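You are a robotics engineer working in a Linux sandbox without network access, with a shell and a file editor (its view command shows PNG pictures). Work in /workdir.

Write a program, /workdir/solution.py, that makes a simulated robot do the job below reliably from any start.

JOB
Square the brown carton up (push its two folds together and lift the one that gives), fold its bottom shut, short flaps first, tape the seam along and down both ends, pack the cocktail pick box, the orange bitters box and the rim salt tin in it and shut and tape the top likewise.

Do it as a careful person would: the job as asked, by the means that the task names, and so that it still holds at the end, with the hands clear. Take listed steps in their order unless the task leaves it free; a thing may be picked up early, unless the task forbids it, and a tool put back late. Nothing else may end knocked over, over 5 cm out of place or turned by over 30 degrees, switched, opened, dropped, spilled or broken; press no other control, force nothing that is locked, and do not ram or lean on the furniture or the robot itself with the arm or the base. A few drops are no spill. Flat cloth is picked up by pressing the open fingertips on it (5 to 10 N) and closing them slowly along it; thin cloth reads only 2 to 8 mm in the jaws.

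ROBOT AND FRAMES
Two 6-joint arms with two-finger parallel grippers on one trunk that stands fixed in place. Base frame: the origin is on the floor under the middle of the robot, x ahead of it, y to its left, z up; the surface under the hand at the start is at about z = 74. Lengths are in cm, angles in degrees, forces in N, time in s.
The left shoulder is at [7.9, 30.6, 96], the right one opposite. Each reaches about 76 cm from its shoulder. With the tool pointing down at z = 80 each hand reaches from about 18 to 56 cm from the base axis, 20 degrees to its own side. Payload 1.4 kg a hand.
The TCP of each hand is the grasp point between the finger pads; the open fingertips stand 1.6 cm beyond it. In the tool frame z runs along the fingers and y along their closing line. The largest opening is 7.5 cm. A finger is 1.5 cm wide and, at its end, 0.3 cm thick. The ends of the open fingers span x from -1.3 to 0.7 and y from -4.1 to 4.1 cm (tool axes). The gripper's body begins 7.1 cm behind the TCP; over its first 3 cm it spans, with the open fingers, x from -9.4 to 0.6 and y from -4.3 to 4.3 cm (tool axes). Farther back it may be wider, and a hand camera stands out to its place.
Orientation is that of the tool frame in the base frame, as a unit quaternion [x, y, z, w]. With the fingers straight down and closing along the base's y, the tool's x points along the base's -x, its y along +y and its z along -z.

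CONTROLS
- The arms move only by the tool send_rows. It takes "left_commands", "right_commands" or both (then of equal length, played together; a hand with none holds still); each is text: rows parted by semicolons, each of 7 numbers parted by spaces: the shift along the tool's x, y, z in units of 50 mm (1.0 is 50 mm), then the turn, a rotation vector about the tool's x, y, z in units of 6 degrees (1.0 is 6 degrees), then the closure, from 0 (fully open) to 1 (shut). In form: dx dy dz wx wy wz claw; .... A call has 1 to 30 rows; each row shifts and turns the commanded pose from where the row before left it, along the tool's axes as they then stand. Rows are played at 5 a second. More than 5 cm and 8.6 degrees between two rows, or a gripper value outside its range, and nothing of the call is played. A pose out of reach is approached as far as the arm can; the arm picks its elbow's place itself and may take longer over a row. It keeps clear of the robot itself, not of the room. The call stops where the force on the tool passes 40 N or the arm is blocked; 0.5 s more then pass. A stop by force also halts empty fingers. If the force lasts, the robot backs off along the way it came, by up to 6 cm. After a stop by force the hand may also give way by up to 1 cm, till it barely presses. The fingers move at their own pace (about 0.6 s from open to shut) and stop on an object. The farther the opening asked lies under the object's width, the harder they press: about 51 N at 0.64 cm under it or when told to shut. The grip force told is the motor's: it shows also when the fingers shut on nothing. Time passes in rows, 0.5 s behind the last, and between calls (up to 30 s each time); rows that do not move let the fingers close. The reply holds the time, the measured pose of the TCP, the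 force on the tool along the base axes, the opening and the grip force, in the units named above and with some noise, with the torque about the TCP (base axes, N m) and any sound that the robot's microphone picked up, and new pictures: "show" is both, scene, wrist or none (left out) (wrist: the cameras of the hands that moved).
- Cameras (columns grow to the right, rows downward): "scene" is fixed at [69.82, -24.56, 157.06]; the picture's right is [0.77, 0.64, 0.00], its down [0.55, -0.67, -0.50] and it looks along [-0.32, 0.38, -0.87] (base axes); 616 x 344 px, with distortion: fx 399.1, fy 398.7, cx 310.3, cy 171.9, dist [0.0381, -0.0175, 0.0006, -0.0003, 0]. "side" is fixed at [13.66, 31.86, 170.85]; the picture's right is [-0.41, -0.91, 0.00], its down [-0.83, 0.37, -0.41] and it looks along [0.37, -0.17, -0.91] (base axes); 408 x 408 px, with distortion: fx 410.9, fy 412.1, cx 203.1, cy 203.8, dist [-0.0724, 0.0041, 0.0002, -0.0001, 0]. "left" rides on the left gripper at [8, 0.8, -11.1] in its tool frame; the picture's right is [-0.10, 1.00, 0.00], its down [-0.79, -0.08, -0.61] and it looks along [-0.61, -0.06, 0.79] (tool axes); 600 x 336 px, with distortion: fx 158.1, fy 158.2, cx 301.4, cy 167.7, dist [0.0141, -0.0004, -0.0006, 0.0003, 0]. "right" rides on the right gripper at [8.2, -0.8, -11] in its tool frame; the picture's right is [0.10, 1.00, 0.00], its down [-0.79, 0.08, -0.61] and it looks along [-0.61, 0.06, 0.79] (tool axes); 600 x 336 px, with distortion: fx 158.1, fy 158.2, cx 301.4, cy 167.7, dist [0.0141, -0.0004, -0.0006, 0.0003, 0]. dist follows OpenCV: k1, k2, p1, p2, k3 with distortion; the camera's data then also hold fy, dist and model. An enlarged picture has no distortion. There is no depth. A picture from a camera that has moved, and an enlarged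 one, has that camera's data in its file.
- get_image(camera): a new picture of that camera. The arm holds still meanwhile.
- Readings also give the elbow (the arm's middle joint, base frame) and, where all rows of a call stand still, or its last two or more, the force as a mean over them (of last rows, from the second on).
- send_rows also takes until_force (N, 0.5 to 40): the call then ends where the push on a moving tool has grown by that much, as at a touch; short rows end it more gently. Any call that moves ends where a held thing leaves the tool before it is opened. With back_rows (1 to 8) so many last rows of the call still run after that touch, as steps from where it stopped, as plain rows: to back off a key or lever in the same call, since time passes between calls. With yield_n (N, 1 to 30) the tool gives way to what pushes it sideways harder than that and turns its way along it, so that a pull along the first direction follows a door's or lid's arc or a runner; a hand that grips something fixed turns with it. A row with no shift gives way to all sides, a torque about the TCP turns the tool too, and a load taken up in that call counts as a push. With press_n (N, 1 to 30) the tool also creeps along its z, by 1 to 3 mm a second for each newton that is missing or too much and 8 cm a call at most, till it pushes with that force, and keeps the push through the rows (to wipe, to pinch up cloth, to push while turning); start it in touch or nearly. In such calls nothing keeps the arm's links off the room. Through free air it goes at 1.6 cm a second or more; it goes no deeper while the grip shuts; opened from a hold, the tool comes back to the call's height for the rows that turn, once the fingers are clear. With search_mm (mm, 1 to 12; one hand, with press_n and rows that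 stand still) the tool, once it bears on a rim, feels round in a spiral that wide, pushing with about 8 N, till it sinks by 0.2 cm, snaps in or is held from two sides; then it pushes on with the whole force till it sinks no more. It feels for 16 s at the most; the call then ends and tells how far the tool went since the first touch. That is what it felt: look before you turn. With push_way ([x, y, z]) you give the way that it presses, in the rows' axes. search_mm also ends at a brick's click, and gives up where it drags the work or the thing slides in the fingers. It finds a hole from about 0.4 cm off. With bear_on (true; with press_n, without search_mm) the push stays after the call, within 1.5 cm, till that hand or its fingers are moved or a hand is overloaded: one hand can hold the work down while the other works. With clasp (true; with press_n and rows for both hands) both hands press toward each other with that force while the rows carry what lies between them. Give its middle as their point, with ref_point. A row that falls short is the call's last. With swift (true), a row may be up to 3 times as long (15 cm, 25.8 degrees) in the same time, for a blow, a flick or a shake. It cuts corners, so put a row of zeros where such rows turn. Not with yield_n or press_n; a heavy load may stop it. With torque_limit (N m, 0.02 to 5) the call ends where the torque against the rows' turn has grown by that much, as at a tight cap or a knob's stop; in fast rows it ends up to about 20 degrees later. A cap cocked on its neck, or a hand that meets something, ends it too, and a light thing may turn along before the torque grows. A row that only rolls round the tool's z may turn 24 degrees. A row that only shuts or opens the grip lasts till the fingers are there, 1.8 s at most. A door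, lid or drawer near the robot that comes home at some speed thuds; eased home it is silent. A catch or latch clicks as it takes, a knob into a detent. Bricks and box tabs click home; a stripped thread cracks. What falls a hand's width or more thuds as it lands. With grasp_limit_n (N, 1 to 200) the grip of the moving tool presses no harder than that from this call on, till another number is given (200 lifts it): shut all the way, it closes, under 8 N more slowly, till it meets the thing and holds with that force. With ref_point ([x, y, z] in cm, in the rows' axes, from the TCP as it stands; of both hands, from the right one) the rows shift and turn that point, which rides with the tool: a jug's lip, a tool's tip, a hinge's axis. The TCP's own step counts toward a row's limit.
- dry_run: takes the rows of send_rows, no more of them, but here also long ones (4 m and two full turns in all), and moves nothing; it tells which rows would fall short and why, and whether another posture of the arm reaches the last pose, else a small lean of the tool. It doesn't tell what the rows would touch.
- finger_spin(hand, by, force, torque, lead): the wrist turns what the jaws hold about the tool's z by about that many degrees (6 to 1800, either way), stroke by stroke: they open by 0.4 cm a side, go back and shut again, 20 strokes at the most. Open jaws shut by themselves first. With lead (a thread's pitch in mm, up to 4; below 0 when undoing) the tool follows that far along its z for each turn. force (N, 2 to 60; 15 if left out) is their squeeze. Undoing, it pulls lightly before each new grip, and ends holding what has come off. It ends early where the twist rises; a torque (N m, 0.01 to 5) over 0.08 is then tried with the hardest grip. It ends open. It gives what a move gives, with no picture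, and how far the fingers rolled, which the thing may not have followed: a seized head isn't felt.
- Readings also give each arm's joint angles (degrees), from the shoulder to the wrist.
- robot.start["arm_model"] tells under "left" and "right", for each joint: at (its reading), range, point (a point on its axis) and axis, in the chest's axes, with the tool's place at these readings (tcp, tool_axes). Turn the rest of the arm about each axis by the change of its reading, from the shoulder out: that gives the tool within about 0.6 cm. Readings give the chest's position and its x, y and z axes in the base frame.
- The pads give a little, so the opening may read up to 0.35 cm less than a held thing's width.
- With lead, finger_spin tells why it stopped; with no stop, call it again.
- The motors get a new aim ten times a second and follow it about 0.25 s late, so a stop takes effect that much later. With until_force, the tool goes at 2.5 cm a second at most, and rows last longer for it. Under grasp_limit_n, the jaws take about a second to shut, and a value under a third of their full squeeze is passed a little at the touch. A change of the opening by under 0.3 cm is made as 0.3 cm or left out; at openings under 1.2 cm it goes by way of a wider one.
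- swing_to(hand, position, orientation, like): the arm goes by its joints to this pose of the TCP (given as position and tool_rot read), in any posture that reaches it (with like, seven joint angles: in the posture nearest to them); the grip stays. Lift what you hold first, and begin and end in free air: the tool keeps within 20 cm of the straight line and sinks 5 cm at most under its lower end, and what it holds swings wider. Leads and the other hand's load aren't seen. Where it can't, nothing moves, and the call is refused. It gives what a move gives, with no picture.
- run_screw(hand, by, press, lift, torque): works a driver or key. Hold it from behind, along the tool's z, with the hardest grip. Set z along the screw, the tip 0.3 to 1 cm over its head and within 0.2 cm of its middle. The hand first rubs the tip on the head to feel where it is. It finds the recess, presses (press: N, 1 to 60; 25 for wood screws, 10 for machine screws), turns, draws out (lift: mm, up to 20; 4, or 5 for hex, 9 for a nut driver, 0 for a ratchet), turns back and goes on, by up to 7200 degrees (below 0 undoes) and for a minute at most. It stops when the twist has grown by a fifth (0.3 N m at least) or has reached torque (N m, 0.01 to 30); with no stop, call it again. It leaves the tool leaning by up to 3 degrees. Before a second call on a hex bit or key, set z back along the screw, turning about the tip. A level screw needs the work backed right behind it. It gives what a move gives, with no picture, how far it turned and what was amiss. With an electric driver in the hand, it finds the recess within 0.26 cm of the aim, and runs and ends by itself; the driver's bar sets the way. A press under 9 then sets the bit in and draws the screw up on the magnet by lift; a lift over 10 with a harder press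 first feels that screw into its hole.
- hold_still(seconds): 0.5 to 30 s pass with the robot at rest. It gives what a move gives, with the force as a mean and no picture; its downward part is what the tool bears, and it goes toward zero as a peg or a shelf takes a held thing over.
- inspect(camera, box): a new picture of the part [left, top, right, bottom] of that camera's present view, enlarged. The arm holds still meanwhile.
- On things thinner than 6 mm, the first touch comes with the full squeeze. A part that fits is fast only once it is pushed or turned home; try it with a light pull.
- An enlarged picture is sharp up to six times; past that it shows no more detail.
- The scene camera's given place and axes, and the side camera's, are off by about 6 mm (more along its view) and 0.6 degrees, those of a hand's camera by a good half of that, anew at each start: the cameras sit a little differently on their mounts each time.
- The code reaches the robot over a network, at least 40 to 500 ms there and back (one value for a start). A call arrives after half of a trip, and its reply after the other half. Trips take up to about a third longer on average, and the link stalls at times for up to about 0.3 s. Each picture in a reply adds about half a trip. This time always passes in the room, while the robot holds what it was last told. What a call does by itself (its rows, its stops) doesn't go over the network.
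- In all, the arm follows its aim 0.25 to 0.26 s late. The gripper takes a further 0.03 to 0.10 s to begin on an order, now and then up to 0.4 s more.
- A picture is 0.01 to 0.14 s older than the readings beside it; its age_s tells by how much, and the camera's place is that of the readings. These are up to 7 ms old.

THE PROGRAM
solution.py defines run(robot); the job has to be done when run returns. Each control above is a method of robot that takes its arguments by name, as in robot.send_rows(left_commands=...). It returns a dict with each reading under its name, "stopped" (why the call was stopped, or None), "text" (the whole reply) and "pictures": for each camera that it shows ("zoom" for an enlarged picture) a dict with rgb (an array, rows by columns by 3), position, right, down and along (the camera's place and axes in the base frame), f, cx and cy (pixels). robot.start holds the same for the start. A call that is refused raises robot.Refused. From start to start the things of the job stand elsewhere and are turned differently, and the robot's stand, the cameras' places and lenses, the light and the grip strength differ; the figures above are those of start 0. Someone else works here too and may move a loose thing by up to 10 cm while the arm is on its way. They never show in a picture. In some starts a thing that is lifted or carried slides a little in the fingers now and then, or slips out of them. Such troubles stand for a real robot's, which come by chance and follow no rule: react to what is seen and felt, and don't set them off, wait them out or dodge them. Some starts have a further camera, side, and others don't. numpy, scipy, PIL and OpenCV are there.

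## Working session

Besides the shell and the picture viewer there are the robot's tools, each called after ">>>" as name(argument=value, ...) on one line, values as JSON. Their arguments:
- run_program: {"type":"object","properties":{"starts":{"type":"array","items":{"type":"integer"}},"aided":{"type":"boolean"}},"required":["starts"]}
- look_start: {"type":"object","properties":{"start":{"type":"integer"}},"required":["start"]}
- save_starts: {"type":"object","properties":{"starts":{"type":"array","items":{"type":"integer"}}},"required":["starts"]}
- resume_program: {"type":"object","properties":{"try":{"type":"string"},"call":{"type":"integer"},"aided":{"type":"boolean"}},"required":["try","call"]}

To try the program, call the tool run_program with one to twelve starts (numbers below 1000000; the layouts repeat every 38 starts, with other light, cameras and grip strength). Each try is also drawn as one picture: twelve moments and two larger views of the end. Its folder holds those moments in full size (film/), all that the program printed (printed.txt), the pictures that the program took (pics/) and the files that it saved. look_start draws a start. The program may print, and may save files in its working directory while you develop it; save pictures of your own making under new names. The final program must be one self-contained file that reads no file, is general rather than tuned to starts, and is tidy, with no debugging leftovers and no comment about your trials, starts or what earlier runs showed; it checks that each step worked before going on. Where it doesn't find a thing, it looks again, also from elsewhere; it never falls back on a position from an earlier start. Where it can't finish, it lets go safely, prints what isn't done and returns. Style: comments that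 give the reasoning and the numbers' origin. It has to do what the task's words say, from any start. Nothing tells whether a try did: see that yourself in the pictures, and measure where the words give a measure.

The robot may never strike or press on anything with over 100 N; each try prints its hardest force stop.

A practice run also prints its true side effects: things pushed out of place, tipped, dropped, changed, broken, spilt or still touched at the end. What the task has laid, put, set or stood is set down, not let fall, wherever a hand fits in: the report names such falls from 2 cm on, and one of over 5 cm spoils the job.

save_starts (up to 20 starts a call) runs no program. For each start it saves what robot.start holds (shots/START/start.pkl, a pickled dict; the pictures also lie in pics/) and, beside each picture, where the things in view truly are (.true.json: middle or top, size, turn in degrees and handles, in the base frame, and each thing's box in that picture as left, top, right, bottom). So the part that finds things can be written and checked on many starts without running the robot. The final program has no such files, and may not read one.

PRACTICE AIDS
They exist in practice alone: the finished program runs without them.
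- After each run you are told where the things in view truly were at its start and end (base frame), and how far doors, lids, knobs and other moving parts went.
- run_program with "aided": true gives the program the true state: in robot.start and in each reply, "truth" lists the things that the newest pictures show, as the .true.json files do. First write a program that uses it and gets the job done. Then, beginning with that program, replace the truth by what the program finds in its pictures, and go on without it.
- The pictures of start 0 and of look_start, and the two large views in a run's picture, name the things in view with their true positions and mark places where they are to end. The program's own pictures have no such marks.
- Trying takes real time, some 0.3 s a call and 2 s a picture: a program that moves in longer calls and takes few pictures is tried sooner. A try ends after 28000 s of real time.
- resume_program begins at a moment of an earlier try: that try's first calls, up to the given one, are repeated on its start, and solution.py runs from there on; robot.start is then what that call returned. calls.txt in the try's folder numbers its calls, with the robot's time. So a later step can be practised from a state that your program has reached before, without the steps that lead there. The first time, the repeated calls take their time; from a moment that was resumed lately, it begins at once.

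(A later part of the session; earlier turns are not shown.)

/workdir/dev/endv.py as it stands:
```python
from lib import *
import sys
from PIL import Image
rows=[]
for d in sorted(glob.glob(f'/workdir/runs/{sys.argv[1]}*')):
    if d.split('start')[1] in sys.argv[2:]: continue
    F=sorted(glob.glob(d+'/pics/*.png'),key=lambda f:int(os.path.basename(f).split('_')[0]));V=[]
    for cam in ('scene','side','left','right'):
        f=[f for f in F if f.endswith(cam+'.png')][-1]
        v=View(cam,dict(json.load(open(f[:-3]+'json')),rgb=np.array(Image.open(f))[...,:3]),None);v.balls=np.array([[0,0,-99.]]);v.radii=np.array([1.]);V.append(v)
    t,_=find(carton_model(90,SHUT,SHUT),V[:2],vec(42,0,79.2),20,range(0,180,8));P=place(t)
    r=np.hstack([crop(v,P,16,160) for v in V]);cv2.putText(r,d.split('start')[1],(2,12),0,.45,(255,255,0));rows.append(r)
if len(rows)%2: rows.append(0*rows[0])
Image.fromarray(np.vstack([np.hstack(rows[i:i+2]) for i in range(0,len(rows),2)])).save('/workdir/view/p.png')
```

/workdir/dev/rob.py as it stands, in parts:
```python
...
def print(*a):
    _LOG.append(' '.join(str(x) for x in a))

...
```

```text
truly, at the start (base frame, cm): brown carton middle [35.2, 8.2, 74.2], turned -91.0 degrees; cocktail pick box middle [42.6, 41.6, 76.0], turned -11.0 degrees; brown carton inside top [30.8, 8.3, 81.8], turned -91.0 degrees; orange bitters box middle [44.4, 50.4, 76.9], turned -11.0 degrees; rim salt tin middle [40.8, 32.5, 76.8], turned -11.0 degrees; brown carton front bottom flap middle [26.3, 8.4, 74.2], turned to 0.0 degrees (shut 90.0, open 0.0); brown carton left bottom flap middle [26.8, 11.4, 74.8], turned to 0.0 degrees (shut 90.0, open 0.0); brown carton back bottom flap middle [26.0, -6.6, 75.1], turned to 0.0 degrees (shut 90.0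, open 0.0); brown carton left wall middle [35.3, 11.2, 74.8], turned to 2.0 degrees (shut 90.0, open 0.0); brown carton back wall middle [34.9, -6.8, 75.1], turned to 178.0 degrees (shut 90.0, open 0.0); brown carton right wall middle [34.8, -9.8, 74.4], turned to 2.0 degrees (shut 90.0, open 0.0); gift board middle [42.5, 41.1, 74.4], turned -11.0 degrees; brown carton front top flap middle [44.1, 8.0, 74.2], turned to 0.0 degrees (shut 90.0, open 0.0); brown carton left top flap middle [43.8, 11.0, 74.8], turned to 0.0 degrees (shut 90.0, open 0.0); brown carton back top flap middle [43.8, -7.0, 75.1], turned to 0.0 degrees (shut 90.0, open 0.0); brown carton right top flap middle [43.3, -10.0, 74.4], turned to -0.0 degrees (shut 90.0, open 0.0)
truly, at the end (base frame, cm): brown carton middle [47.2, 9.6, 79.2], turned -32.0 degrees; brown carton left top flap middle [37.6, 6.7, 83.9], turned to 90.0 degrees (shut 90.0, open 0.0); brown carton left wall middle [34.3, 8.6, 79.2], turned to 87.6 degrees (shut 90.0, open 0.0); brown carton front top flap middle [45.2, 6.3, 84.3], turned to 90.3 degrees (shut 90.0, open 0.0); brown carton back top flap middle [41.5, -0.5, 84.3], turned to 90.2 degrees (shut 90.0, open 0.0); brown carton back wall middle [39.5, -3.7, 79.2], turned to 92.4 degrees (shut 90.0, open 0.0); brown carton right top flap middle [49.1, -0.9, 83.9], turned to 90.0 degrees (shut 90.0, open 0.0); red tape gun middle [40.2, -32.6, 77.8], turned 6.0 degrees; tape gun board middle [40.3, -32.9, 74.4], turned -84.0 degrees; brown carton right wall middle [52.4, -2.8, 79.2], turned to 87.6 degrees (shut 90.0, open 0.0); gift board middle [42.5, 41.1, 74.4], turned -11.0 degrees
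truly, parts that move: brown carton front bottom flap turns from 90 (shut) to 0 (open) degrees: 0 at the start, -2.7 to 90.4 on the way, 90 at the end; brown carton left bottom flap turns from 90 (shut) to 0 (open) degrees: 0 at the start, 0 to 154.8 on the way, 89.7 at the end; brown carton back bottom flap turns from 90 (shut) to 0 (open) degrees: 0 at the start, 0 to 90.4 on the way, 90 at the end; brown carton left wall turns from 90 (shut) to 0 (open) degrees: 2 at the start, 2 to 135 on the way, 87.6 at the end; brown carton back wall turns from 90 (shut) to 0 (open) degrees: 178 at the start, 45 to 178 on the way, 92.4 at the end; brown carton right wall turns from 90 (shut) to 0 (open) degrees: 2 at the start, 2 to 135 on the way, 87.6 at the end; brown carton front top flap turns from 90 (shut) to 0 (open) degrees: 0 at the start, 0 to 90.5 on the way, 90.3 at the end; brown carton left top flap turns from 90 (shut) to 0 (open) degrees: 0 at the start, 0 to 123.2 on the way, 90 at the end

start 612: the program ran to its end; ended at 1639 s after 670 calls; force stops 0; side effects: none; picture: runs/111_start612/film.png
truly, at the start (base frame, cm): brown carton middle [36.4, 1.4, 74.2], turned -86.0 degrees; cocktail pick box middle [50.9, 31.5, 76.0], turned 161.0 degrees; brown carton inside top [32.0, 1.0, 81.8], turned -86.0 degrees; orange bitters box middle [48.0, 23.0, 76.9], turned 161.0 degrees; rim salt tin middle [54.0, 40.3, 76.8], turned 161.0 degrees; brown carton back bottom flap middle [28.6, -14.2, 75.1], turned to 0.0 degrees (shut 90.0, open 0.0); brown carton front bottom flap middle [27.5, 0.7, 74.2], turned to 0.0 degrees (shut 90.0, open 0.0); brown carton left bottom flap middle [27.7, 3.8, 74.8], turned to 0.0 degrees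 (shut 90.0, open 0.0); brown carton back wall middle [37.5, -13.6, 75.1], turned to 178.0 degrees (shut 90.0, open 0.0); brown carton left wall middle [36.2, 4.4, 74.8], turned to 2.0 degrees (shut 90.0, open 0.0); brown carton back top flap middle [46.3, -13.0, 75.1], turned to 0.0 degrees (shut 90.0, open 0.0); brown carton front top flap middle [45.3, 2.0, 74.2], turned to 0.0 degrees (shut 90.0, open 0.0); brown carton left top flap middle [44.7, 5.0, 74.8], turned to 0.0 degrees (shut 90.0, open 0.0); gift board middle [51.1, 32.0, 74.4], turned 161.0 degrees; red tape gun middle [38.9, -42.4, 77.8], turned -1.0 degrees; tape gun board middle [39.3, -42.7, 74.4], turned -91.0 degrees
truly, at the end (base frame, cm): brown carton middle [46.4, 0.9, 79.2], turned -50.0 degrees; brown carton back top flap middle [37.7, -6.6, 84.3], turned to 90.2 degrees (shut 90.0, open 0.0); brown carton back wall middle [34.8, -9.1, 79.2], turned to 91.0 degrees (shut 90.0, open 0.0); brown carton right top flap middle [45.0, -9.4, 83.9], turned to 90.1 degrees (shut 90.0, open 0.0); brown carton left top flap middle [36.3, 1.2, 83.9], turned to 90.0 degrees (shut 90.0, open 0.0); brown carton front top flap middle [43.5, -1.5, 84.3], turned to 90.3 degrees (shut 90.0, open 0.0); brown carton left wall middle [33.8, 4.1, 79.2], turned to 89.0 degrees (shut 90.0, open 0.0); brown carton right wall middle [47.5, -12.3, 79.2], turned to 89.0 degrees (shut 90.0, open 0.0); gift board middle [51.1, 32.0, 74.4], turned 161.0 degrees; red tape gun middle [38.8, -42.7, 77.8], turned -1.0 degrees; tape gun board middle [39.3, -42.7, 74.4], turned -91.0 degrees
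truly, parts that move: brown carton back bottom flap turns from 90 (shut) to 0 (open) degrees: 0 at the start, 0 to 90.6 on the way, 90 at the end; brown carton front bottom flap turns from 90 (shut) to 0 (open) degrees: 0 at the start, 0 to 90.5 on the way, 90.1 at the end; brown carton left bottom flap turns from 90 (shut) to 0 (open) degrees: 0 at the start, 0 to 155.1 on the way, 89.7 at the end; brown carton back wall turns from 90 (shut) to 0 (open) degrees: 178 at the start, 45 to 178 on the way, 91 at the end; brown carton left wall turns from 90 (shut) to 0 (open) degrees: 2 at the start, 2 to 135 on the way, 89 at the end; brown carton back top flap turns from 90 (shut) to 0 (open) degrees: 0 at the start, -3.3 to 90.3 on the way, 90.2 at the end; brown carton front top flap turns from 90 (shut) to 0 (open) degrees: 0 at the start, -0.2 to 90.4 on the way, 90.3 at the end; brown carton left top flap turns from 90 (shut) to 0 (open) degrees: 0 at the start, 0 to 122.2 on the way, 90 at the end

start 615: the program ran to its end; ended at 1410 s after 678 calls; force stops 0; side effects: none; picture: runs/111_start615/film.png
truly, at the start (base frame, cm): brown carton middle [41.3, 7.4, 74.2], turned -50.0 degrees; cocktail pick box middle [38.1, 35.5, 76.0], turned 94.0 degrees; brown carton inside top [37.8, 4.5, 81.8], turned -50.0 degrees; orange bitters box middle [29.1, 35.0, 76.9], turned 94.0 degrees; rim salt tin middle [47.4, 36.1, 76.8], turned 94.0 degrees; brown carton left bottom flap middle [32.8, 4.2, 74.8], turned to 0.0 degrees (shut 90.0, open 0.0); brown carton front bottom flap middle [34.5, 1.7, 74.2], turned to 0.0 degrees (shut 90.0, open 0.0); brown carton left wall middle [39.3, 9.7, 74.8], turned to 2.0 degrees (shut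 90.0, open 0.0); brown carton back bottom flap middle [44.1, -9.8, 75.1], turned to 0.0 degrees (shut 90.0, open 0.0); brown carton right bottom flap middle [46.3, -11.9, 74.4], turned to -0.0 degrees (shut 90.0, open 0.0); gift board middle [38.6, 35.6, 74.4], turned 94.0 degrees; brown carton back wall middle [50.9, -4.1, 75.1], turned to 178.0 degrees (shut 90.0, open 0.0); brown carton left top flap middle [45.9, 15.1, 74.8], turned to 0.0 degrees (shut 90.0, open 0.0); brown carton front top flap middle [48.1, 13.1, 74.2], turned to 0.0 degrees (shut 90.0, open 0.0); brown carton right wall middle [52.8, -6.5, 74.4], turned to 2.0 degrees (shut 90.0, open 0.0); brown carton back top flap middle [57.7, 1.5, 75.1], turned to 0.0 degrees (shut 90.0, open 0.0)
truly, at the end (base frame, cm): brown carton middle [39.4, -3.2, 79.2], turned 146.0 degrees; brown carton right top flap middle [37.8, 7.3, 83.9], turned to 90.0 degrees (shut 90.0, open 0.0); brown carton right wall middle [34.6, 9.3, 79.2], turned to 87.4 degrees (shut 90.0, open 0.0); brown carton back top flap middle [45.3, 6.7, 84.3], turned to 90.3 degrees (shut 90.0, open 0.0); brown carton front top flap middle [41.5, -0.1, 84.3], turned to 90.2 degrees (shut 90.0, open 0.0); brown carton back wall middle [47.4, 9.9, 79.2], turned to 92.6 degrees (shut 90.0, open 0.0); brown carton left top flap middle [49.0, -0.6, 83.9], turned to 90.0 degrees (shut 90.0, open 0.0); gift board middle [38.7, 38.0, 74.4], turned 97.0 degrees; red tape gun middle [43.0, -33.2, 77.8], turned 2.0 degrees; brown carton left wall middle [52.3, -2.6, 79.2], turned to 87.4 degrees (shut 90.0, open 0.0); tape gun board middle [43.8, -33.9, 74.4], turned -88.0 degrees
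truly, parts that move: brown carton left bottom flap turns from 90 (shut) to 0 (open) degrees: 0 at the start, -2.4 to 154.4 on the way, 89.7 at the end; brown carton front bottom flap turns from 90 (shut) to 0 (open) degrees: 0 at the start, -9.4 to 90.4 on the way, 90 at the end; brown carton left wall turns from 90 (shut) to 0 (open) degrees: 2 at the start, 2 to 135 on the way, 87.4 at the end; brown carton back bottom flap turns from 90 (shut) to 0 (open) degrees: 0 at the start, -5.6 to 90.3 on the way, 90 at the end; brown carton right bottom flap turns from 90 (shut) to 0 (open) degrees: -0 at the start, -0 to 150.9 on the way, 89.7 at the end; brown carton back wall turns from 90 (shut) to 0 (open) degrees: 178 at the start, 45 to 178 on the way, 92.6 at the end; brown carton left top flap turns from 90 (shut) to 0 (open) degrees: 0 at the start, -1.4 to 145.2 on the way, 90 at the end; brown carton front top flap turns from 90 (shut) to 0 (open) degrees: 0 at the start, -0.8 to 90.3 on the way, 90.2 at the end

start 618: the program ran to its end; ended at 1420 s after 689 calls; force stops 0; side effects: none; picture: runs/111_start618/film.png
truly, at the start (base frame, cm): brown carton middle [36.7, 6.2, 74.2], turned -87.0 degrees; cocktail pick box middle [44.0, 32.0, 76.0], turned 76.0 degrees; brown carton inside top [32.3, 6.0, 81.8], turned -87.0 degrees; orange bitters box middle [35.3, 34.3, 76.9], turned 76.0 degrees; rim salt tin middle [53.0, 29.7, 76.8], turned 76.0 degrees; brown carton back bottom flap middle [28.6, -9.2, 75.1], turned to 0.0 degrees (shut 90.0, open 0.0); brown carton front bottom flap middle [27.8, 5.8, 74.2], turned to 0.0 degrees (shut 90.0, open 0.0); brown carton left bottom flap middle [28.1, 8.8, 74.8], turned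 to 0.0 degrees (shut 90.0, open 0.0); brown carton back wall middle [37.5, -8.7, 75.1], turned to 178.0 degrees (shut 90.0, open 0.0); brown carton left wall middle [36.6, 9.2, 74.8], turned to 2.0 degrees (shut 90.0, open 0.0); gift board middle [44.5, 31.9, 74.4], turned 76.0 degrees; brown carton back top flap middle [46.4, -8.3, 75.1], turned to 0.0 degrees (shut 90.0, open 0.0); brown carton front top flap middle [45.6, 6.7, 74.2], turned to 0.0 degrees (shut 90.0, open 0.0); brown carton left top flap middle [45.0, 9.7, 74.8], turned to 0.0 degrees (shut 90.0, open 0.0); red tape gun middle [42.2, -27.9, 77.8], turned -1.0 degrees; tape gun board middle [42.6, -28.3, 74.4], turned -91.0 degrees
truly, at the end (base frame, cm): brown carton middle [38.4, -4.9, 79.2], turned 130.0 degrees; brown carton right top flap middle [39.8, 5.2, 83.9], turned to 90.0 degrees (shut 90.0, open 0.0); brown carton right wall middle [37.4, 8.1, 79.2], turned to 90.3 degrees (shut 90.0, open 0.0); brown carton front top flap middle [41.3, -2.5, 84.3], turned to 90.2 degrees (shut 90.0, open 0.0); brown carton back top flap middle [47.3, 2.5, 84.3], turned to 90.3 degrees (shut 90.0, open 0.0); brown carton left top flap middle [48.8, -5.2, 83.9], turned to 90.0 degrees (shut 90.0, open 0.0); red tape gun middle [42.0, -28.0, 77.8], turned 0.0 degrees; brown carton back wall middle [50.2, 5.0, 79.2], turned to 89.7 degrees (shut 90.0, open 0.0); tape gun board middle [42.6, -28.3, 74.4], turned -91.0 degrees; brown carton left wall middle [51.3, -8.1, 79.2], turned to 90.3 degrees (shut 90.0, open 0.0); gift board middle [44.5, 31.9, 74.4], turned 76.0 degrees
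truly, parts that move: brown carton back bottom flap turns from 90 (shut) to 0 (open) degrees: 0 at the start, 0 to 90.5 on the way, 90 at the end; brown carton front bottom flap turns from 90 (shut) to 0 (open) degrees: 0 at the start, -4 to 90.5 on the way, 90 at the end; brown carton left bottom flap turns from 90 (shut) to 0 (open) degrees: 0 at the start, 0 to 151.6 on the way, 89.7 at the end; brown carton back wall turns from 90 (shut) to 0 (open) degrees: 178 at the start, 45 to 178 on the way, 89.7 at the end; brown carton left wall turns from 90 (shut) to 0 (open) degrees: 2 at the start, 2 to 135 on the way, 90.3 at the end; brown carton back top flap turns from 90 (shut) to 0 (open) degrees: 0 at the start, 0 to 90.3 on the way, 90.3 at the end; brown carton front top flap turns from 90 (shut) to 0 (open) degrees: 0 at the start, -3.6 to 90.3 on the way, 90.2 at the end; brown carton left top flap turns from 90 (shut) to 0 (open) degrees: 0 at the start, 0 to 145.9 on the way, 90 at the end

start 621: the program ran to its end; ended at 2051 s after 861 calls; force stops 0; side effects: none; picture: runs/111_start621/film.png
truly, at the start (base frame, cm): brown carton middle [34.8, -2.7, 74.2], turned -90.0 degrees; cocktail pick box middle [41.3, 26.2, 76.0], turned -94.0 degrees; brown carton inside top [30.3, -2.7, 81.8], turned -90.0 degrees; orange bitters box middle [50.3, 25.6, 76.9], turned -94.0 degrees; rim salt tin middle [32.0, 26.8, 76.8], turned -94.0 degrees; red tape gun middle [37.4, -43.9, 77.8], turned 0.0 degrees; gift board middle [40.8, 26.2, 74.4], turned -94.0 degrees; brown carton back top flap middle [43.7, -17.7, 75.1], turned to 0.0 degrees (shut 90.0, open 0.0); brown carton back wall middle [34.8, -17.7, 75.1], turned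 to 178.0 degrees (shut 90.0, open 0.0); tape gun board middle [37.8, -44.2, 74.4], turned -90.0 degrees; brown carton back bottom flap middle [25.9, -17.7, 75.1], turned to 0.0 degrees (shut 90.0, open 0.0); brown carton left bottom flap middle [26.3, 0.3, 74.8], turned to 0.0 degrees (shut 90.0, open 0.0); brown carton left wall middle [34.8, 0.3, 74.8], turned to 2.0 degrees (shut 90.0, open 0.0); brown carton front top flap middle [43.7, -2.7, 74.2], turned to 0.0 degrees (shut 90.0, open 0.0); brown carton left top flap middle [43.3, 0.3, 74.8], turned to 0.0 degrees (shut 90.0, open 0.0); brown carton front bottom flap middle [25.9, -2.7, 74.2], turned to 0.0 degrees (shut 90.0, open 0.0)
truly, at the end (base frame, cm): brown carton middle [52.3, 2.7, 79.2], turned -44.0 degrees; brown carton back top flap middle [44.7, -5.9, 84.3], turned to 90.2 degrees (shut 90.0, open 0.0); brown carton back wall middle [42.0, -8.7, 79.2], turned to 92.5 degrees (shut 90.0, open 0.0); brown carton left top flap middle [42.3, 1.9, 83.9], turned to 90.1 degrees (shut 90.0, open 0.0); brown carton right top flap middle [52.0, -7.9, 83.9], turned to 90.5 degrees (shut 90.0, open 0.0); brown carton front top flap middle [49.6, 0.0, 84.3], turned to 90.4 degrees (shut 90.0, open 0.0); brown carton left wall middle [39.5, 4.5, 79.2], turned to 87.5 degrees (shut 90.0, open 0.0); gift board middle [40.8, 26.2, 74.4], turned -94.0 degrees; brown carton right wall middle [54.8, -10.4, 79.2], turned to 87.5 degrees (shut 90.0, open 0.0); red tape gun middle [38.1, -44.0, 77.8], turned 0.0 degrees; tape gun board middle [37.8, -44.2, 74.4], turned -90.0 degrees
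truly, parts that move: brown carton back top flap turns from 90 (shut) to 0 (open) degrees: 0 at the start, -4.3 to 90.3 on the way, 90.2 at the end; brown carton back wall turns from 90 (shut) to 0 (open) degrees: 178 at the start, 45 to 178 on the way, 92.5 at the end; brown carton back bottom flap turns from 90 (shut) to 0 (open) degrees: 0 at the start, 0 to 90.4 on the way, 90 at the end; brown carton left bottom flap turns from 90 (shut) to 0 (open) degrees: 0 at the start, 0 to 153.5 on the way, 89.7 at the end; brown carton left wall turns from 90 (shut) to 0 (open) degrees: 2 at the start, 2 to 135 on the way, 87.5 at the end; brown carton front top flap turns from 90 (shut) to 0 (open) degrees: 0 at the start, -1.5 to 90.4 on the way, 90.4 at the end; brown carton left top flap turns from 90 (shut) to 0 (open) degrees: 0 at the start, 0 to 122.6 on the way, 90.1 at the end; brown carton front bottom flap turns from 90 (shut) to 0 (open) degrees: 0 at the start, 0 to 90.4 on the way, 90 at the end

start 624: the program ran to its end; ended at 1824 s after 812 calls; force stops 0; side effects: none; picture: runs/111_start624/film.png
truly, at the start (base frame, cm): brown carton middle [31.0, 29.6, 74.2], turned -60.0 degrees; cocktail pick box middle [8.4, 53.8, 76.0], turned -136.0 degrees; brown carton inside top [27.1, 27.4, 81.8], turned -60.0 degrees; orange bitters box middle [14.6, 47.3, 76.9], turned -136.0 degrees; rim salt tin middle [2.0, 60.5, 76.8], turned -136.0 degrees; gift board middle [8.1, 54.2, 74.4], turned -136.0 degrees; brown carton left top flap middle [36.9, 36.4, 74.8], turned to 0.0 degrees (shut 90.0, open 0.0); brown carton left wall middle [29.5, 32.2, 74.8], turned to 2.0 degrees (shut 90.0, open 0.0); brown carton left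 bottom flap middle [22.1, 28.0, 74.8], turned to 0.0 degrees (shut 90.0, open 0.0); brown carton front top flap middle [38.7, 34.0, 74.2], turned to 0.0 degrees (shut 90.0, open 0.0); carton leaflet middle [60.3, 61.3, 87.3], turned -33.0 degrees; brown carton front bottom flap middle [23.3, 25.2, 74.2], turned to 0.0 degrees (shut 90.0, open 0.0)
truly, at the end (base frame, cm): brown carton middle [39.1, 22.6, 79.2], turned -4.0 degrees; brown carton left top flap middle [31.9, 15.6, 83.9], turned to 90.0 degrees (shut 90.0, open 0.0); brown carton front top flap middle [38.8, 18.8, 84.3], turned to 90.3 degrees (shut 90.0, open 0.0); brown carton back top flap middle [38.8, 11.0, 84.3], turned to 90.3 degrees (shut 90.0, open 0.0); brown carton left wall middle [28.1, 15.7, 79.2], turned to 87.5 degrees (shut 90.0, open 0.0); brown carton right top flap middle [45.6, 14.2, 83.9], turned to 90.2 degrees (shut 90.0, open 0.0); brown carton back wall middle [38.5, 7.2, 79.2], turned to 92.5 degrees (shut 90.0, open 0.0); brown carton right wall middle [49.4, 14.1, 79.2], turned to 87.5 degrees (shut 90.0, open 0.0)
truly, parts that move: brown carton left top flap turns from 90 (shut) to 0 (open) degrees: 0 at the start, 0 to 120.5 on the way, 90 at the end; brown carton left wall turns from 90 (shut) to 0 (open) degrees: 2 at the start, 2 to 135 on the way, 87.5 at the end; brown carton left bottom flap turns from 90 (shut) to 0 (open) degrees: 0 at the start, 0 to 152 on the way, 89.7 at the end; brown carton front top flap turns from 90 (shut) to 0 (open) degrees: 0 at the start, -0.1 to 90.4 on the way, 90.3 at the end; brown carton front bottom flap turns from 90 (shut) to 0 (open) degrees: 0 at the start, -0.2 to 90.3 on the way, 90 at the end; brown carton back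 wall turns from 90 (shut) to 0 (open) degrees: 178 at the start, 45 to 178 on the way, 92.5 at the end; brown carton back bottom flap turns from 90 (shut) to 0 (open) degrees: 0 at the start, 0 to 90.4 on the way, 90 at the end; brown carton right wall turns from 90 (shut) to 0 (open) degrees: 2 at the start, 2 to 135 on the way, 87.5 at the end

start 627: the program ran to its end; ended at 1603 s after 786 calls; force stops 0; side effects: none; picture: runs/111_start627/film.png
truly, at the start (base frame, cm): brown carton middle [45.0, 10.5, 74.2], turned -66.0 degrees; cocktail pick box middle [51.6, 47.6, 76.0], turned -18.0 degrees; brown carton inside top [40.9, 8.7, 81.8], turned -66.0 degrees; orange bitters box middle [54.5, 56.1, 76.9], turned -18.0 degrees; rim salt tin middle [48.7, 38.7, 76.8], turned -18.0 degrees; brown carton front bottom flap middle [36.9, 6.9, 74.2], turned to 0.0 degrees (shut 90.0, open 0.0); brown carton left bottom flap middle [36.0, 9.8, 74.8], turned to 0.0 degrees (shut 90.0, open 0.0); brown carton back bottom flap middle [43.1, -6.8, 75.1], turned to 0.0 degrees (shut 90.0, open 0.0); brown carton right bottom flap middle [44.7, -9.4, 74.4], turned to -0.0 degrees (shut 90.0, open 0.0); brown carton left wall middle [43.8, 13.3, 74.8], turned to 2.0 degrees (shut 90.0, open 0.0); brown carton back wall middle [51.2, -3.1, 75.1], turned to 178.0 degrees (shut 90.0, open 0.0); brown carton right wall middle [52.5, -5.9, 74.4], turned to 2.0 degrees (shut 90.0, open 0.0); brown carton left top flap middle [51.5, 16.8, 74.8], turned to 0.0 degrees (shut 90.0, open 0.0); brown carton front top flap middle [53.1, 14.2, 74.2], turned to 0.0 degrees (shut 90.0, open 0.0); brown carton back top flap middle [59.3, 0.5, 75.1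], turned to 0.0 degrees (shut 90.0, open 0.0); red tape gun middle [49.0, -31.1, 77.8], turned 4.0 degrees
truly, at the end (base frame, cm): brown carton middle [49.9, 16.1, 79.2], turned -19.0 degrees; brown carton left top flap middle [41.2, 11.2, 83.9], turned to 90.0 degrees (shut 90.0, open 0.0); brown carton left wall middle [37.6, 12.3, 79.2], turned to 87.5 degrees (shut 90.0, open 0.0); brown carton front top flap middle [48.6, 12.5, 84.3], turned to 90.4 degrees (shut 90.0, open 0.0); brown carton back top flap middle [46.7, 5.0, 84.3], turned to 90.2 degrees (shut 90.0, open 0.0); brown carton back wall middle [45.5, 1.4, 79.2], turned to 92.5 degrees (shut 90.0, open 0.0); brown carton right top flap middle [54.1, 6.4, 83.9], turned to 90.4 degrees (shut 90.0, open 0.0); brown carton right wall middle [57.8, 5.3, 79.2], turned to 87.5 degrees (shut 90.0, open 0.0); red tape gun middle [49.6, -30.9, 77.8], turned 4.0 degrees; tape gun board middle [49.5, -31.4, 74.4], turned -86.0 degrees
truly, parts that move: brown carton front bottom flap turns from 90 (shut) to 0 (open) degrees: 0 at the start, -33.4 to 90.5 on the way, 90 at the end; brown carton left bottom flap turns from 90 (shut) to 0 (open) degrees: 0 at the start, 0 to 154.4 on the way, 89.7 at the end; brown carton back bottom flap turns from 90 (shut) to 0 (open) degrees: 0 at the start, 0 to 90.4 on the way, 90 at the end; brown carton right bottom flap turns from 90 (shut) to 0 (open) degrees: -0 at the start, -0 to 154.2 on the way, 89.7 at the end; brown carton left wall turns from 90 (shut) to 0 (open) degrees: 2 at the start, 2 to 135 on the way, 87.5 at the end; brown carton back wall turns from 90 (shut) to 0 (open) degrees: 178 at the start, 45 to 178 on the way, 92.5 at the end; brown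 carton right wall turns from 90 (shut) to 0 (open) degrees: 2 at the start, 2 to 135 on the way, 87.5 at the end; brown carton left top flap turns from 90 (shut) to 0 (open) degrees: 0 at the start, 0 to 125.3 on the way, 90 at the end

start 630: the program ran to its end; ended at 1618 s after 781 calls; force stops 0; side effects: none; picture: runs/111_start630/film.png
truly, at the start (base frame, cm): cocktail pick box middle [64.4, 38.4, 76.0], turned 140.0 degrees; brown carton inside top [43.9, 10.0, 81.8], turned -99.0 degrees; orange bitters box middle [58.6, 31.5, 76.9], turned 140.0 degrees; rim salt tin middle [70.4, 45.4, 76.8], turned 140.0 degrees; brown carton back bottom flap middle [37.3, -4.2, 75.1], turned to 0.0 degrees (shut 90.0, open 0.0); brown carton right bottom flap middle [37.3, -7.2, 74.4], turned to -0.0 degrees (shut 90.0, open 0.0); brown carton front bottom flap middle [39.6, 10.7, 74.2], turned to 0.0 degrees (shut 90.0, open 0.0); brown carton back wall middle [46.1, -5.5, 75.1], turned to 178.0 degrees (shut 90.0, open 0.0); brown carton left bottom flap middle [40.4, 13.6, 74.8], turned to 0.0 degrees (shut 90.0, open 0.0); brown carton right wall middle [45.6, -8.5, 74.4], turned to 2.0 degrees (shut 90.0, open 0.0); brown carton left wall middle [48.8, 12.3, 74.8], turned to 2.0 degrees (shut 90.0, open 0.0); brown carton back top flap middle [54.9, -6.8, 75.1], turned to 0.0 degrees (shut 90.0, open 0.0); brown carton right top flap middle [54.0, -9.7, 74.4], turned to -0.0 degrees (shut 90.0, open 0.0); brown carton front top flap middle [57.1, 8.0, 74.2], turned to 0.0 degrees (shut 90.0, open 0.0); brown carton left top flap middle [57.2, 11.0, 74.8], turned to 0.0 degrees (shut 90.0, open 0.0); red tape gun middle [53.0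, -31.6, 77.8], turned 5.0 degrees
truly, at the end (base frame, cm): brown carton middle [54.9, 18.5, 79.2], turned -30.0 degrees; brown carton left top flap middle [45.4, 15.3, 83.9], turned to 90.0 degrees (shut 90.0, open 0.0); brown carton left wall middle [42.0, 17.1, 79.2], turned to 87.8 degrees (shut 90.0, open 0.0); brown carton back top flap middle [49.6, 8.3, 84.3], turned to 90.2 degrees (shut 90.0, open 0.0); brown carton front top flap middle [53.0, 15.2, 84.3], turned to 90.3 degrees (shut 90.0, open 0.0); brown carton back wall middle [47.7, 5.0, 79.2], turned to 92.2 degrees (shut 90.0, open 0.0); brown carton right top flap middle [57.2, 8.2, 83.9], turned to 90.0 degrees (shut 90.0, open 0.0); brown carton right wall middle [60.5, 6.4, 79.2], turned to 87.8 degrees (shut 90.0, open 0.0)
truly, parts that move: brown carton back bottom flap turns from 90 (shut) to 0 (open) degrees: 0 at the start, 0 to 90.4 on the way, 90 at the end; brown carton right bottom flap turns from 90 (shut) to 0 (open) degrees: -0 at the start, -0 to 151.9 on the way, 89.7 at the end; brown carton front bottom flap turns from 90 (shut) to 0 (open) degrees: 0 at the start, 0 to 90.4 on the way, 90 at the end; brown carton back wall turns from 90 (shut) to 0 (open) degrees: 178 at the start, 45 to 178 on the way, 92.2 at the end; brown carton left bottom flap turns from 90 (shut) to 0 (open) degrees: 0 at the start, 0 to 153.5 on the way, 89.7 at the end; brown carton right wall turns from 90 (shut) to 0 (open) degrees: 2 at the start, 2 to 135 on the way, 87.8 at the end; brown carton left wall turns from 90 (shut) to 0 (open) degrees: 2 at the start, 2 to 135 on the way, 87.8 at the end; brown carton back top flap turns from 90 (shut) to 0 (open) degrees: 0 at the start, -0.3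 to 90.3 on the way, 90.2 at the end

start 633: the program ran to its end; ended at 1497 s after 701 calls; force stops 0; side effects: none; picture: runs/111_start633/film.png
truly, at the start (base frame, cm): brown carton middle [41.5, 9.4, 74.2], turned -56.0 degrees; cocktail pick box middle [57.3, 36.7, 76.0], turned 117.0 degrees; brown carton inside top [37.8, 6.9, 81.8], turned -56.0 degrees; orange bitters box middle [49.3, 32.5, 76.9], turned 117.0 degrees; rim salt tin middle [65.5, 41.0, 76.8], turned 117.0 degrees; brown carton left bottom flap middle [32.8, 7.1, 74.8], turned to 0.0 degrees (shut 90.0, open 0.0); brown carton front bottom flap middle [34.2, 4.4, 74.2], turned to 0.0 degrees (shut 90.0, open 0.0); brown carton back bottom flap middle [42.6, -8.0, 75.1], turned to 0.0 degrees (shut 90.0, open 0.0); brown carton left wall middle [39.8, 11.9, 74.8], turned to 2.0 degrees (shut 90.0, open 0.0); brown carton right bottom flap middle [44.6, -10.3, 74.4], turned to -0.0 degrees (shut 90.0, open 0.0); brown carton left top flap middle [46.9, 16.6, 74.8], turned to 0.0 degrees (shut 90.0, open 0.0); brown carton back wall middle [49.9, -3.0, 75.1], turned to 178.0 degrees (shut 90.0, open 0.0); gift board middle [57.7, 36.9, 74.4], turned 117.0 degrees; brown carton front top flap middle [48.9, 14.3, 74.2], turned to 0.0 degrees (shut 90.0, open 0.0); brown carton back top flap middle [57.3, 1.9, 75.1], turned to 0.0 degrees (shut 90.0, open 0.0); red tape gun middle [47.4, -31.3, 77.8], turned 0.0 degrees
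truly, at the end (base frame, cm): brown carton middle [40.0, -3.8, 79.2], turned 152.0 degrees; brown carton right top flap middle [37.7, 6.0, 83.9], turned to 90.0 degrees (shut 90.0, open 0.0); brown carton right wall middle [34.4, 7.9, 79.2], turned to 91.7 degrees (shut 90.0, open 0.0); brown carton back top flap middle [45.8, 6.2, 84.3], turned to 90.3 degrees (shut 90.0, open 0.0); brown carton front top flap middle [41.8, -0.5, 84.3], turned to 90.2 degrees (shut 90.0, open 0.0); brown carton back wall middle [47.6, 9.5, 79.2], turned to 88.3 degrees (shut 90.0, open 0.0); brown carton left top flap middle [49.9, -0.3, 83.9], turned to 90.0 degrees (shut 90.0, open 0.0); brown carton left wall middle [53.3, -2.1, 79.2], turned to 91.7 degrees (shut 90.0, open 0.0); red tape gun middle [47.7, -31.4, 77.8], turned 0.0 degrees; tape gun board middle [47.8, -31.7, 74.4], turned -90.0 degrees
truly, parts that move: brown carton left bottom flap turns from 90 (shut) to 0 (open) degrees: 0 at the start, 0 to 155.8 on the way, 89.7 at the end; brown carton front bottom flap turns from 90 (shut) to 0 (open) degrees: 0 at the start, -9.7 to 90.4 on the way, 90 at the end; brown carton back bottom flap turns from 90 (shut) to 0 (open) degrees: 0 at the start, 0 to 90.5 on the way, 90.1 at the end; brown carton left wall turns from 90 (shut) to 0 (open) degrees: 2 at the start, 2 to 135 on the way, 91.7 at the end; brown carton right bottom flap turns from 90 (shut) to 0 (open) degrees: -0 at the start, -0 to 152.3 on the way, 89.7 at the end; brown carton left top flap turns from 90 (shut) to 0 (open) degrees: 0 at the start, 0 to 145.6 on the way, 90 at the end; brown carton back wall turns from 90 (shut) to 0 (open) degrees: 178 at the start, 45 to 178 on the way, 88.3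 at the end; brown carton front top flap turns from 90 (shut) to 0 (open) degrees: 0 at the start, -0.7 to 90.3 on the way, 90.2 at the end
```

```bash
cd /workdir/dev; python3 endv.py 111; cat U; tail -70 ../runs/111_start603/calls.txt | cut -c1-110 | awk 'NR%1==0' | tr '\n' ';' | tr -s ' '; ls ../runs/111_start603/pics | tail -40 | tr '\n' ' '
```

```text
#!/bin/bash
# U run from to: compact unaided log
/workdir/dev/G $1 400 | awk -v a=$2 -v b=$3 '$1+0>=a && $1+0<=b' | sed -E 's/ *\|C.*//; s/\[\] *//; s/\.\]/]/g; s/[(),]//g' | grep -v "follow\|heard rip$\|heard rip rip\|^[0-9]* *$\|mend\|look \[[0-9. ]\{1,4\}\] \[[-0. 123]*\]" | cut -c1-${4:-130}
613 1275.6 s get_image;614 1276.0 s get_image;615 1276.3 s get_image;616 1276.7 s get_image;617 1278.1 s send_rows;618 1280.4 s send_rows;619 1282.4 s send_rows;620 1284.9 s send_rows;621 1290.7 s send_rows;622 1297.7 s send_rows;623 1298.8 s send_rows;624 1301.1 s send_rows;625 1301.3 s get_image;626 1301.6 s get_image;627 1301.9 s get_image;628 1302.2 s get_image;629 1303.1 s get_image;630 1308.3 s send_rows;631 1313.8 s send_rows;632 1315.7 s send_rows;633 1317.6 s send_rows;634 1322.9 s send_rows;635 1326.7 s send_rows;636 1330.5 s send_rows;637 1337.3 s send_rows;638 1344.0 s send_rows;639 1348.4 s send_rows;640 1354.3 s send_rows;641 1356.3 s send_rows;642 1359.8 s send_rows;643 1362.8 s send_rows;644 1366.0 s send_rows;645 1368.0 s send_rows;646 1374.7 s send_rows;647 1376.4 s send_rows;648 1378.7 s send_rows;649 1382.4 s send_rows;650 1389.3 s send_rows;651 1390.6 s send_rows;652 1394.3 s send_rows;653 1395.7 s send_rows;654 1397.4 s send_rows;655 1398.5 s send_rows;656 1400.2 s send_rows;657 1404.0 s send_rows;658 1407.8 s send_rows;659 1408.0 s get_image;660 1408.3 s get_image;661 1408.7 s get_image;662 1409.0 s get_image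;663 1413.2 s get_image;664 1413.5 s get_image;665 1413.8 s get_image;666 1414.1 s get_image;667 1417.4 s get_image;668 1417.7 s get_image;669 1418.0 s get_image;670 1418.2 s get_image;671 1421.6 s get_image;672 1421.9 s get_image;673 1422.2 s get_image;674 1422.4 s get_image;675 1425.8 s get_image;676 1426.1 s get_image;677 1426.4 s get_image;678 1426.7 s get_image;679 1429.9 s get_image;680 1430.2 s get_image;681 1430.5 s get_image;682 1430.8 s get_image;696_scene.json 696_scene.png 697_side.json 697_side.png 698_left.json 698_left.png 699_right.json 699_right.png 700_scene.json 700_scene.png 701_side.json 701_side.png 702_left.json 702_left.png 703_right.json 703_right.png 704_scene.json 704_scene.png 705_side.json 705_side.png 706_left.json 706_left.png 707_right.json 707_right.png 708_scene.json 708_scene.png 709_side.json 709_side.png 710_left.json 710_left.png 711_right.json 711_right.png 712_scene.json 712_scene.png 713_side.json 713_side.png 714_left.json 714_left.png 715_right.json 715_right.png 
```

View /workdir/view/p.png

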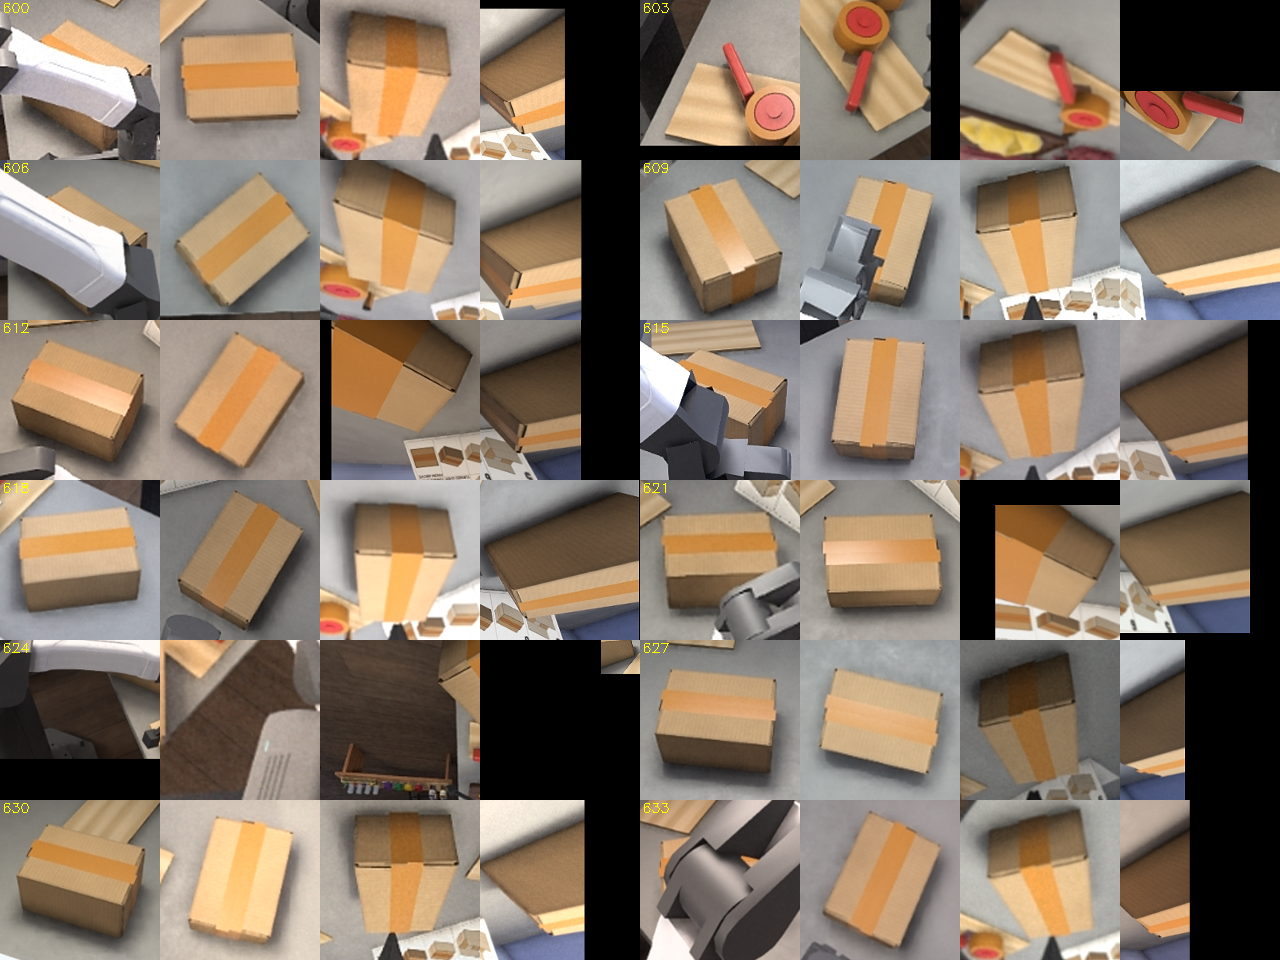

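```bash
cd /workdir/dev; python3 - <<'E'
import cv2,glob,numpy as np
def g(d,k): return sorted(glob.glob(f'../runs/{d}/pics/*_{k}.png'),key=lambda f:int(f.split('/')[-1].split('_')[0]))
S=g('111_start603','side');C=g('111_start603','scene');print(S[-8:]);print(sorted(glob.glob('../runs/111_start603/film/*')))
def r(f,h=340):
    im=cv2.imread(f);im=cv2.resize(im,(im.shape[1]*h//im.shape[0],h));cv2.putText(im,f[-25:],(3,15),0,.5,(0,255,255),1);return im
rows=[np.hstack([r(C[-7]),r(S[-7]),r(g('111_start603','left')[-7])]),np.hstack([r(C[-6]),r(S[-6]),r(g('111_start603','left')[-6])]),np.hstack([r(g('111_start624','scene')[-3]),r(g('111_start624','side')[-3]),r(g('111_start624','left')[-3])])]
w=min(x.shape[1] for x in rows);cv2.imwrite('../view/p.png',np.vstack([x[:,:w] for x in rows]))
E
sed -n '/^def guesses/,/^def find/p' ../src/d_seeing.py
```

```text
['../runs/111_start603/pics/646_side.png', '../runs/111_start603/pics/658_side.png', '../runs/111_start603/pics/693_side.png', '../runs/111_start603/pics/697_side.png', '../runs/111_start603/pics/701_side.png', '../runs/111_start603/pics/705_side.png', '../runs/111_start603/pics/709_side.png', '../runs/111_start603/pics/713_side.png']
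['../runs/111_start603/film/00_0s.png', '../runs/111_start603/film/01_122s.png', '../runs/111_start603/film/02_342s.png', '../runs/111_start603/film/03_528s.png', '../runs/111_start603/film/04_729s.png', '../runs/111_start603/film/05_865s.png', '../runs/111_start603/film/06_997s.png', '../runs/111_start603/film/07_1084s.png', '../runs/111_start603/film/08_1177s.png', '../runs/111_start603/film/09_1276s.png', '../runs/111_start603/film/10_1422s.png', '../runs/111_start603/film/11_1431s.png']
def guesses(model, views, middle, radius, turns, others=(), count=4):
    """Poses around the middle at which level slices through a model have its colours, and the rim has not."""
    size = int(max(norm(at(t, shape.points)[:, :2]).max() for shape, t in model if shape.colour)) + 4
    slices = {(shape.colour, round(at(t, shape.points)[:, 2].max())): at(t, shape.points)[:, 2].max()
              for shape, t in model if shape.colour}
    scores = 0
    for (colour, _), height in slices.items():
        found = chart(views, ground(middle, radius + size, middle[2] + height), colour, others)
        alike = [part for part in model if part[0].colour == colour]
        layer = []
        for turn in turns:
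            distance = gaps(ground((0, 0), size, height), moved(rz(turn), alike))
            inside, rim = distance < .5, (distance > 1.2) & (distance < 3.2)
            stencil = inside / inside.sum() - rim / rim.sum()
            layer.append(cv2.filter2D(found, -1, stencil * np.sqrt(inside.sum()))[size:-size, size:-size])
        scores = scores + np.array(layer)
    poses = []
    for _ in range(count):
        k, i, j = np.unravel_index(scores.argmax(), scores.shape)
        poses.append(pose(middle + vec(i - radius, j - radius, 0)) @ rz(turns[k]))
        scores[np.abs(wrap(np.array(turns) - turns[k])) < 25, max(i - 3, 0):i + 4, max(j - 3, 0):j + 4] = -np.inf
    return poses


def slid(t, x):
    """The pose t, shifted by x[:2] and turned by x[2] on the table."""
    return pose(place(t) + (x[0], x[1], 0), rz(x[2])[:3, :3] @ t[:3, :3])


def find(model, views, middle, radius, turns, others=()):
```

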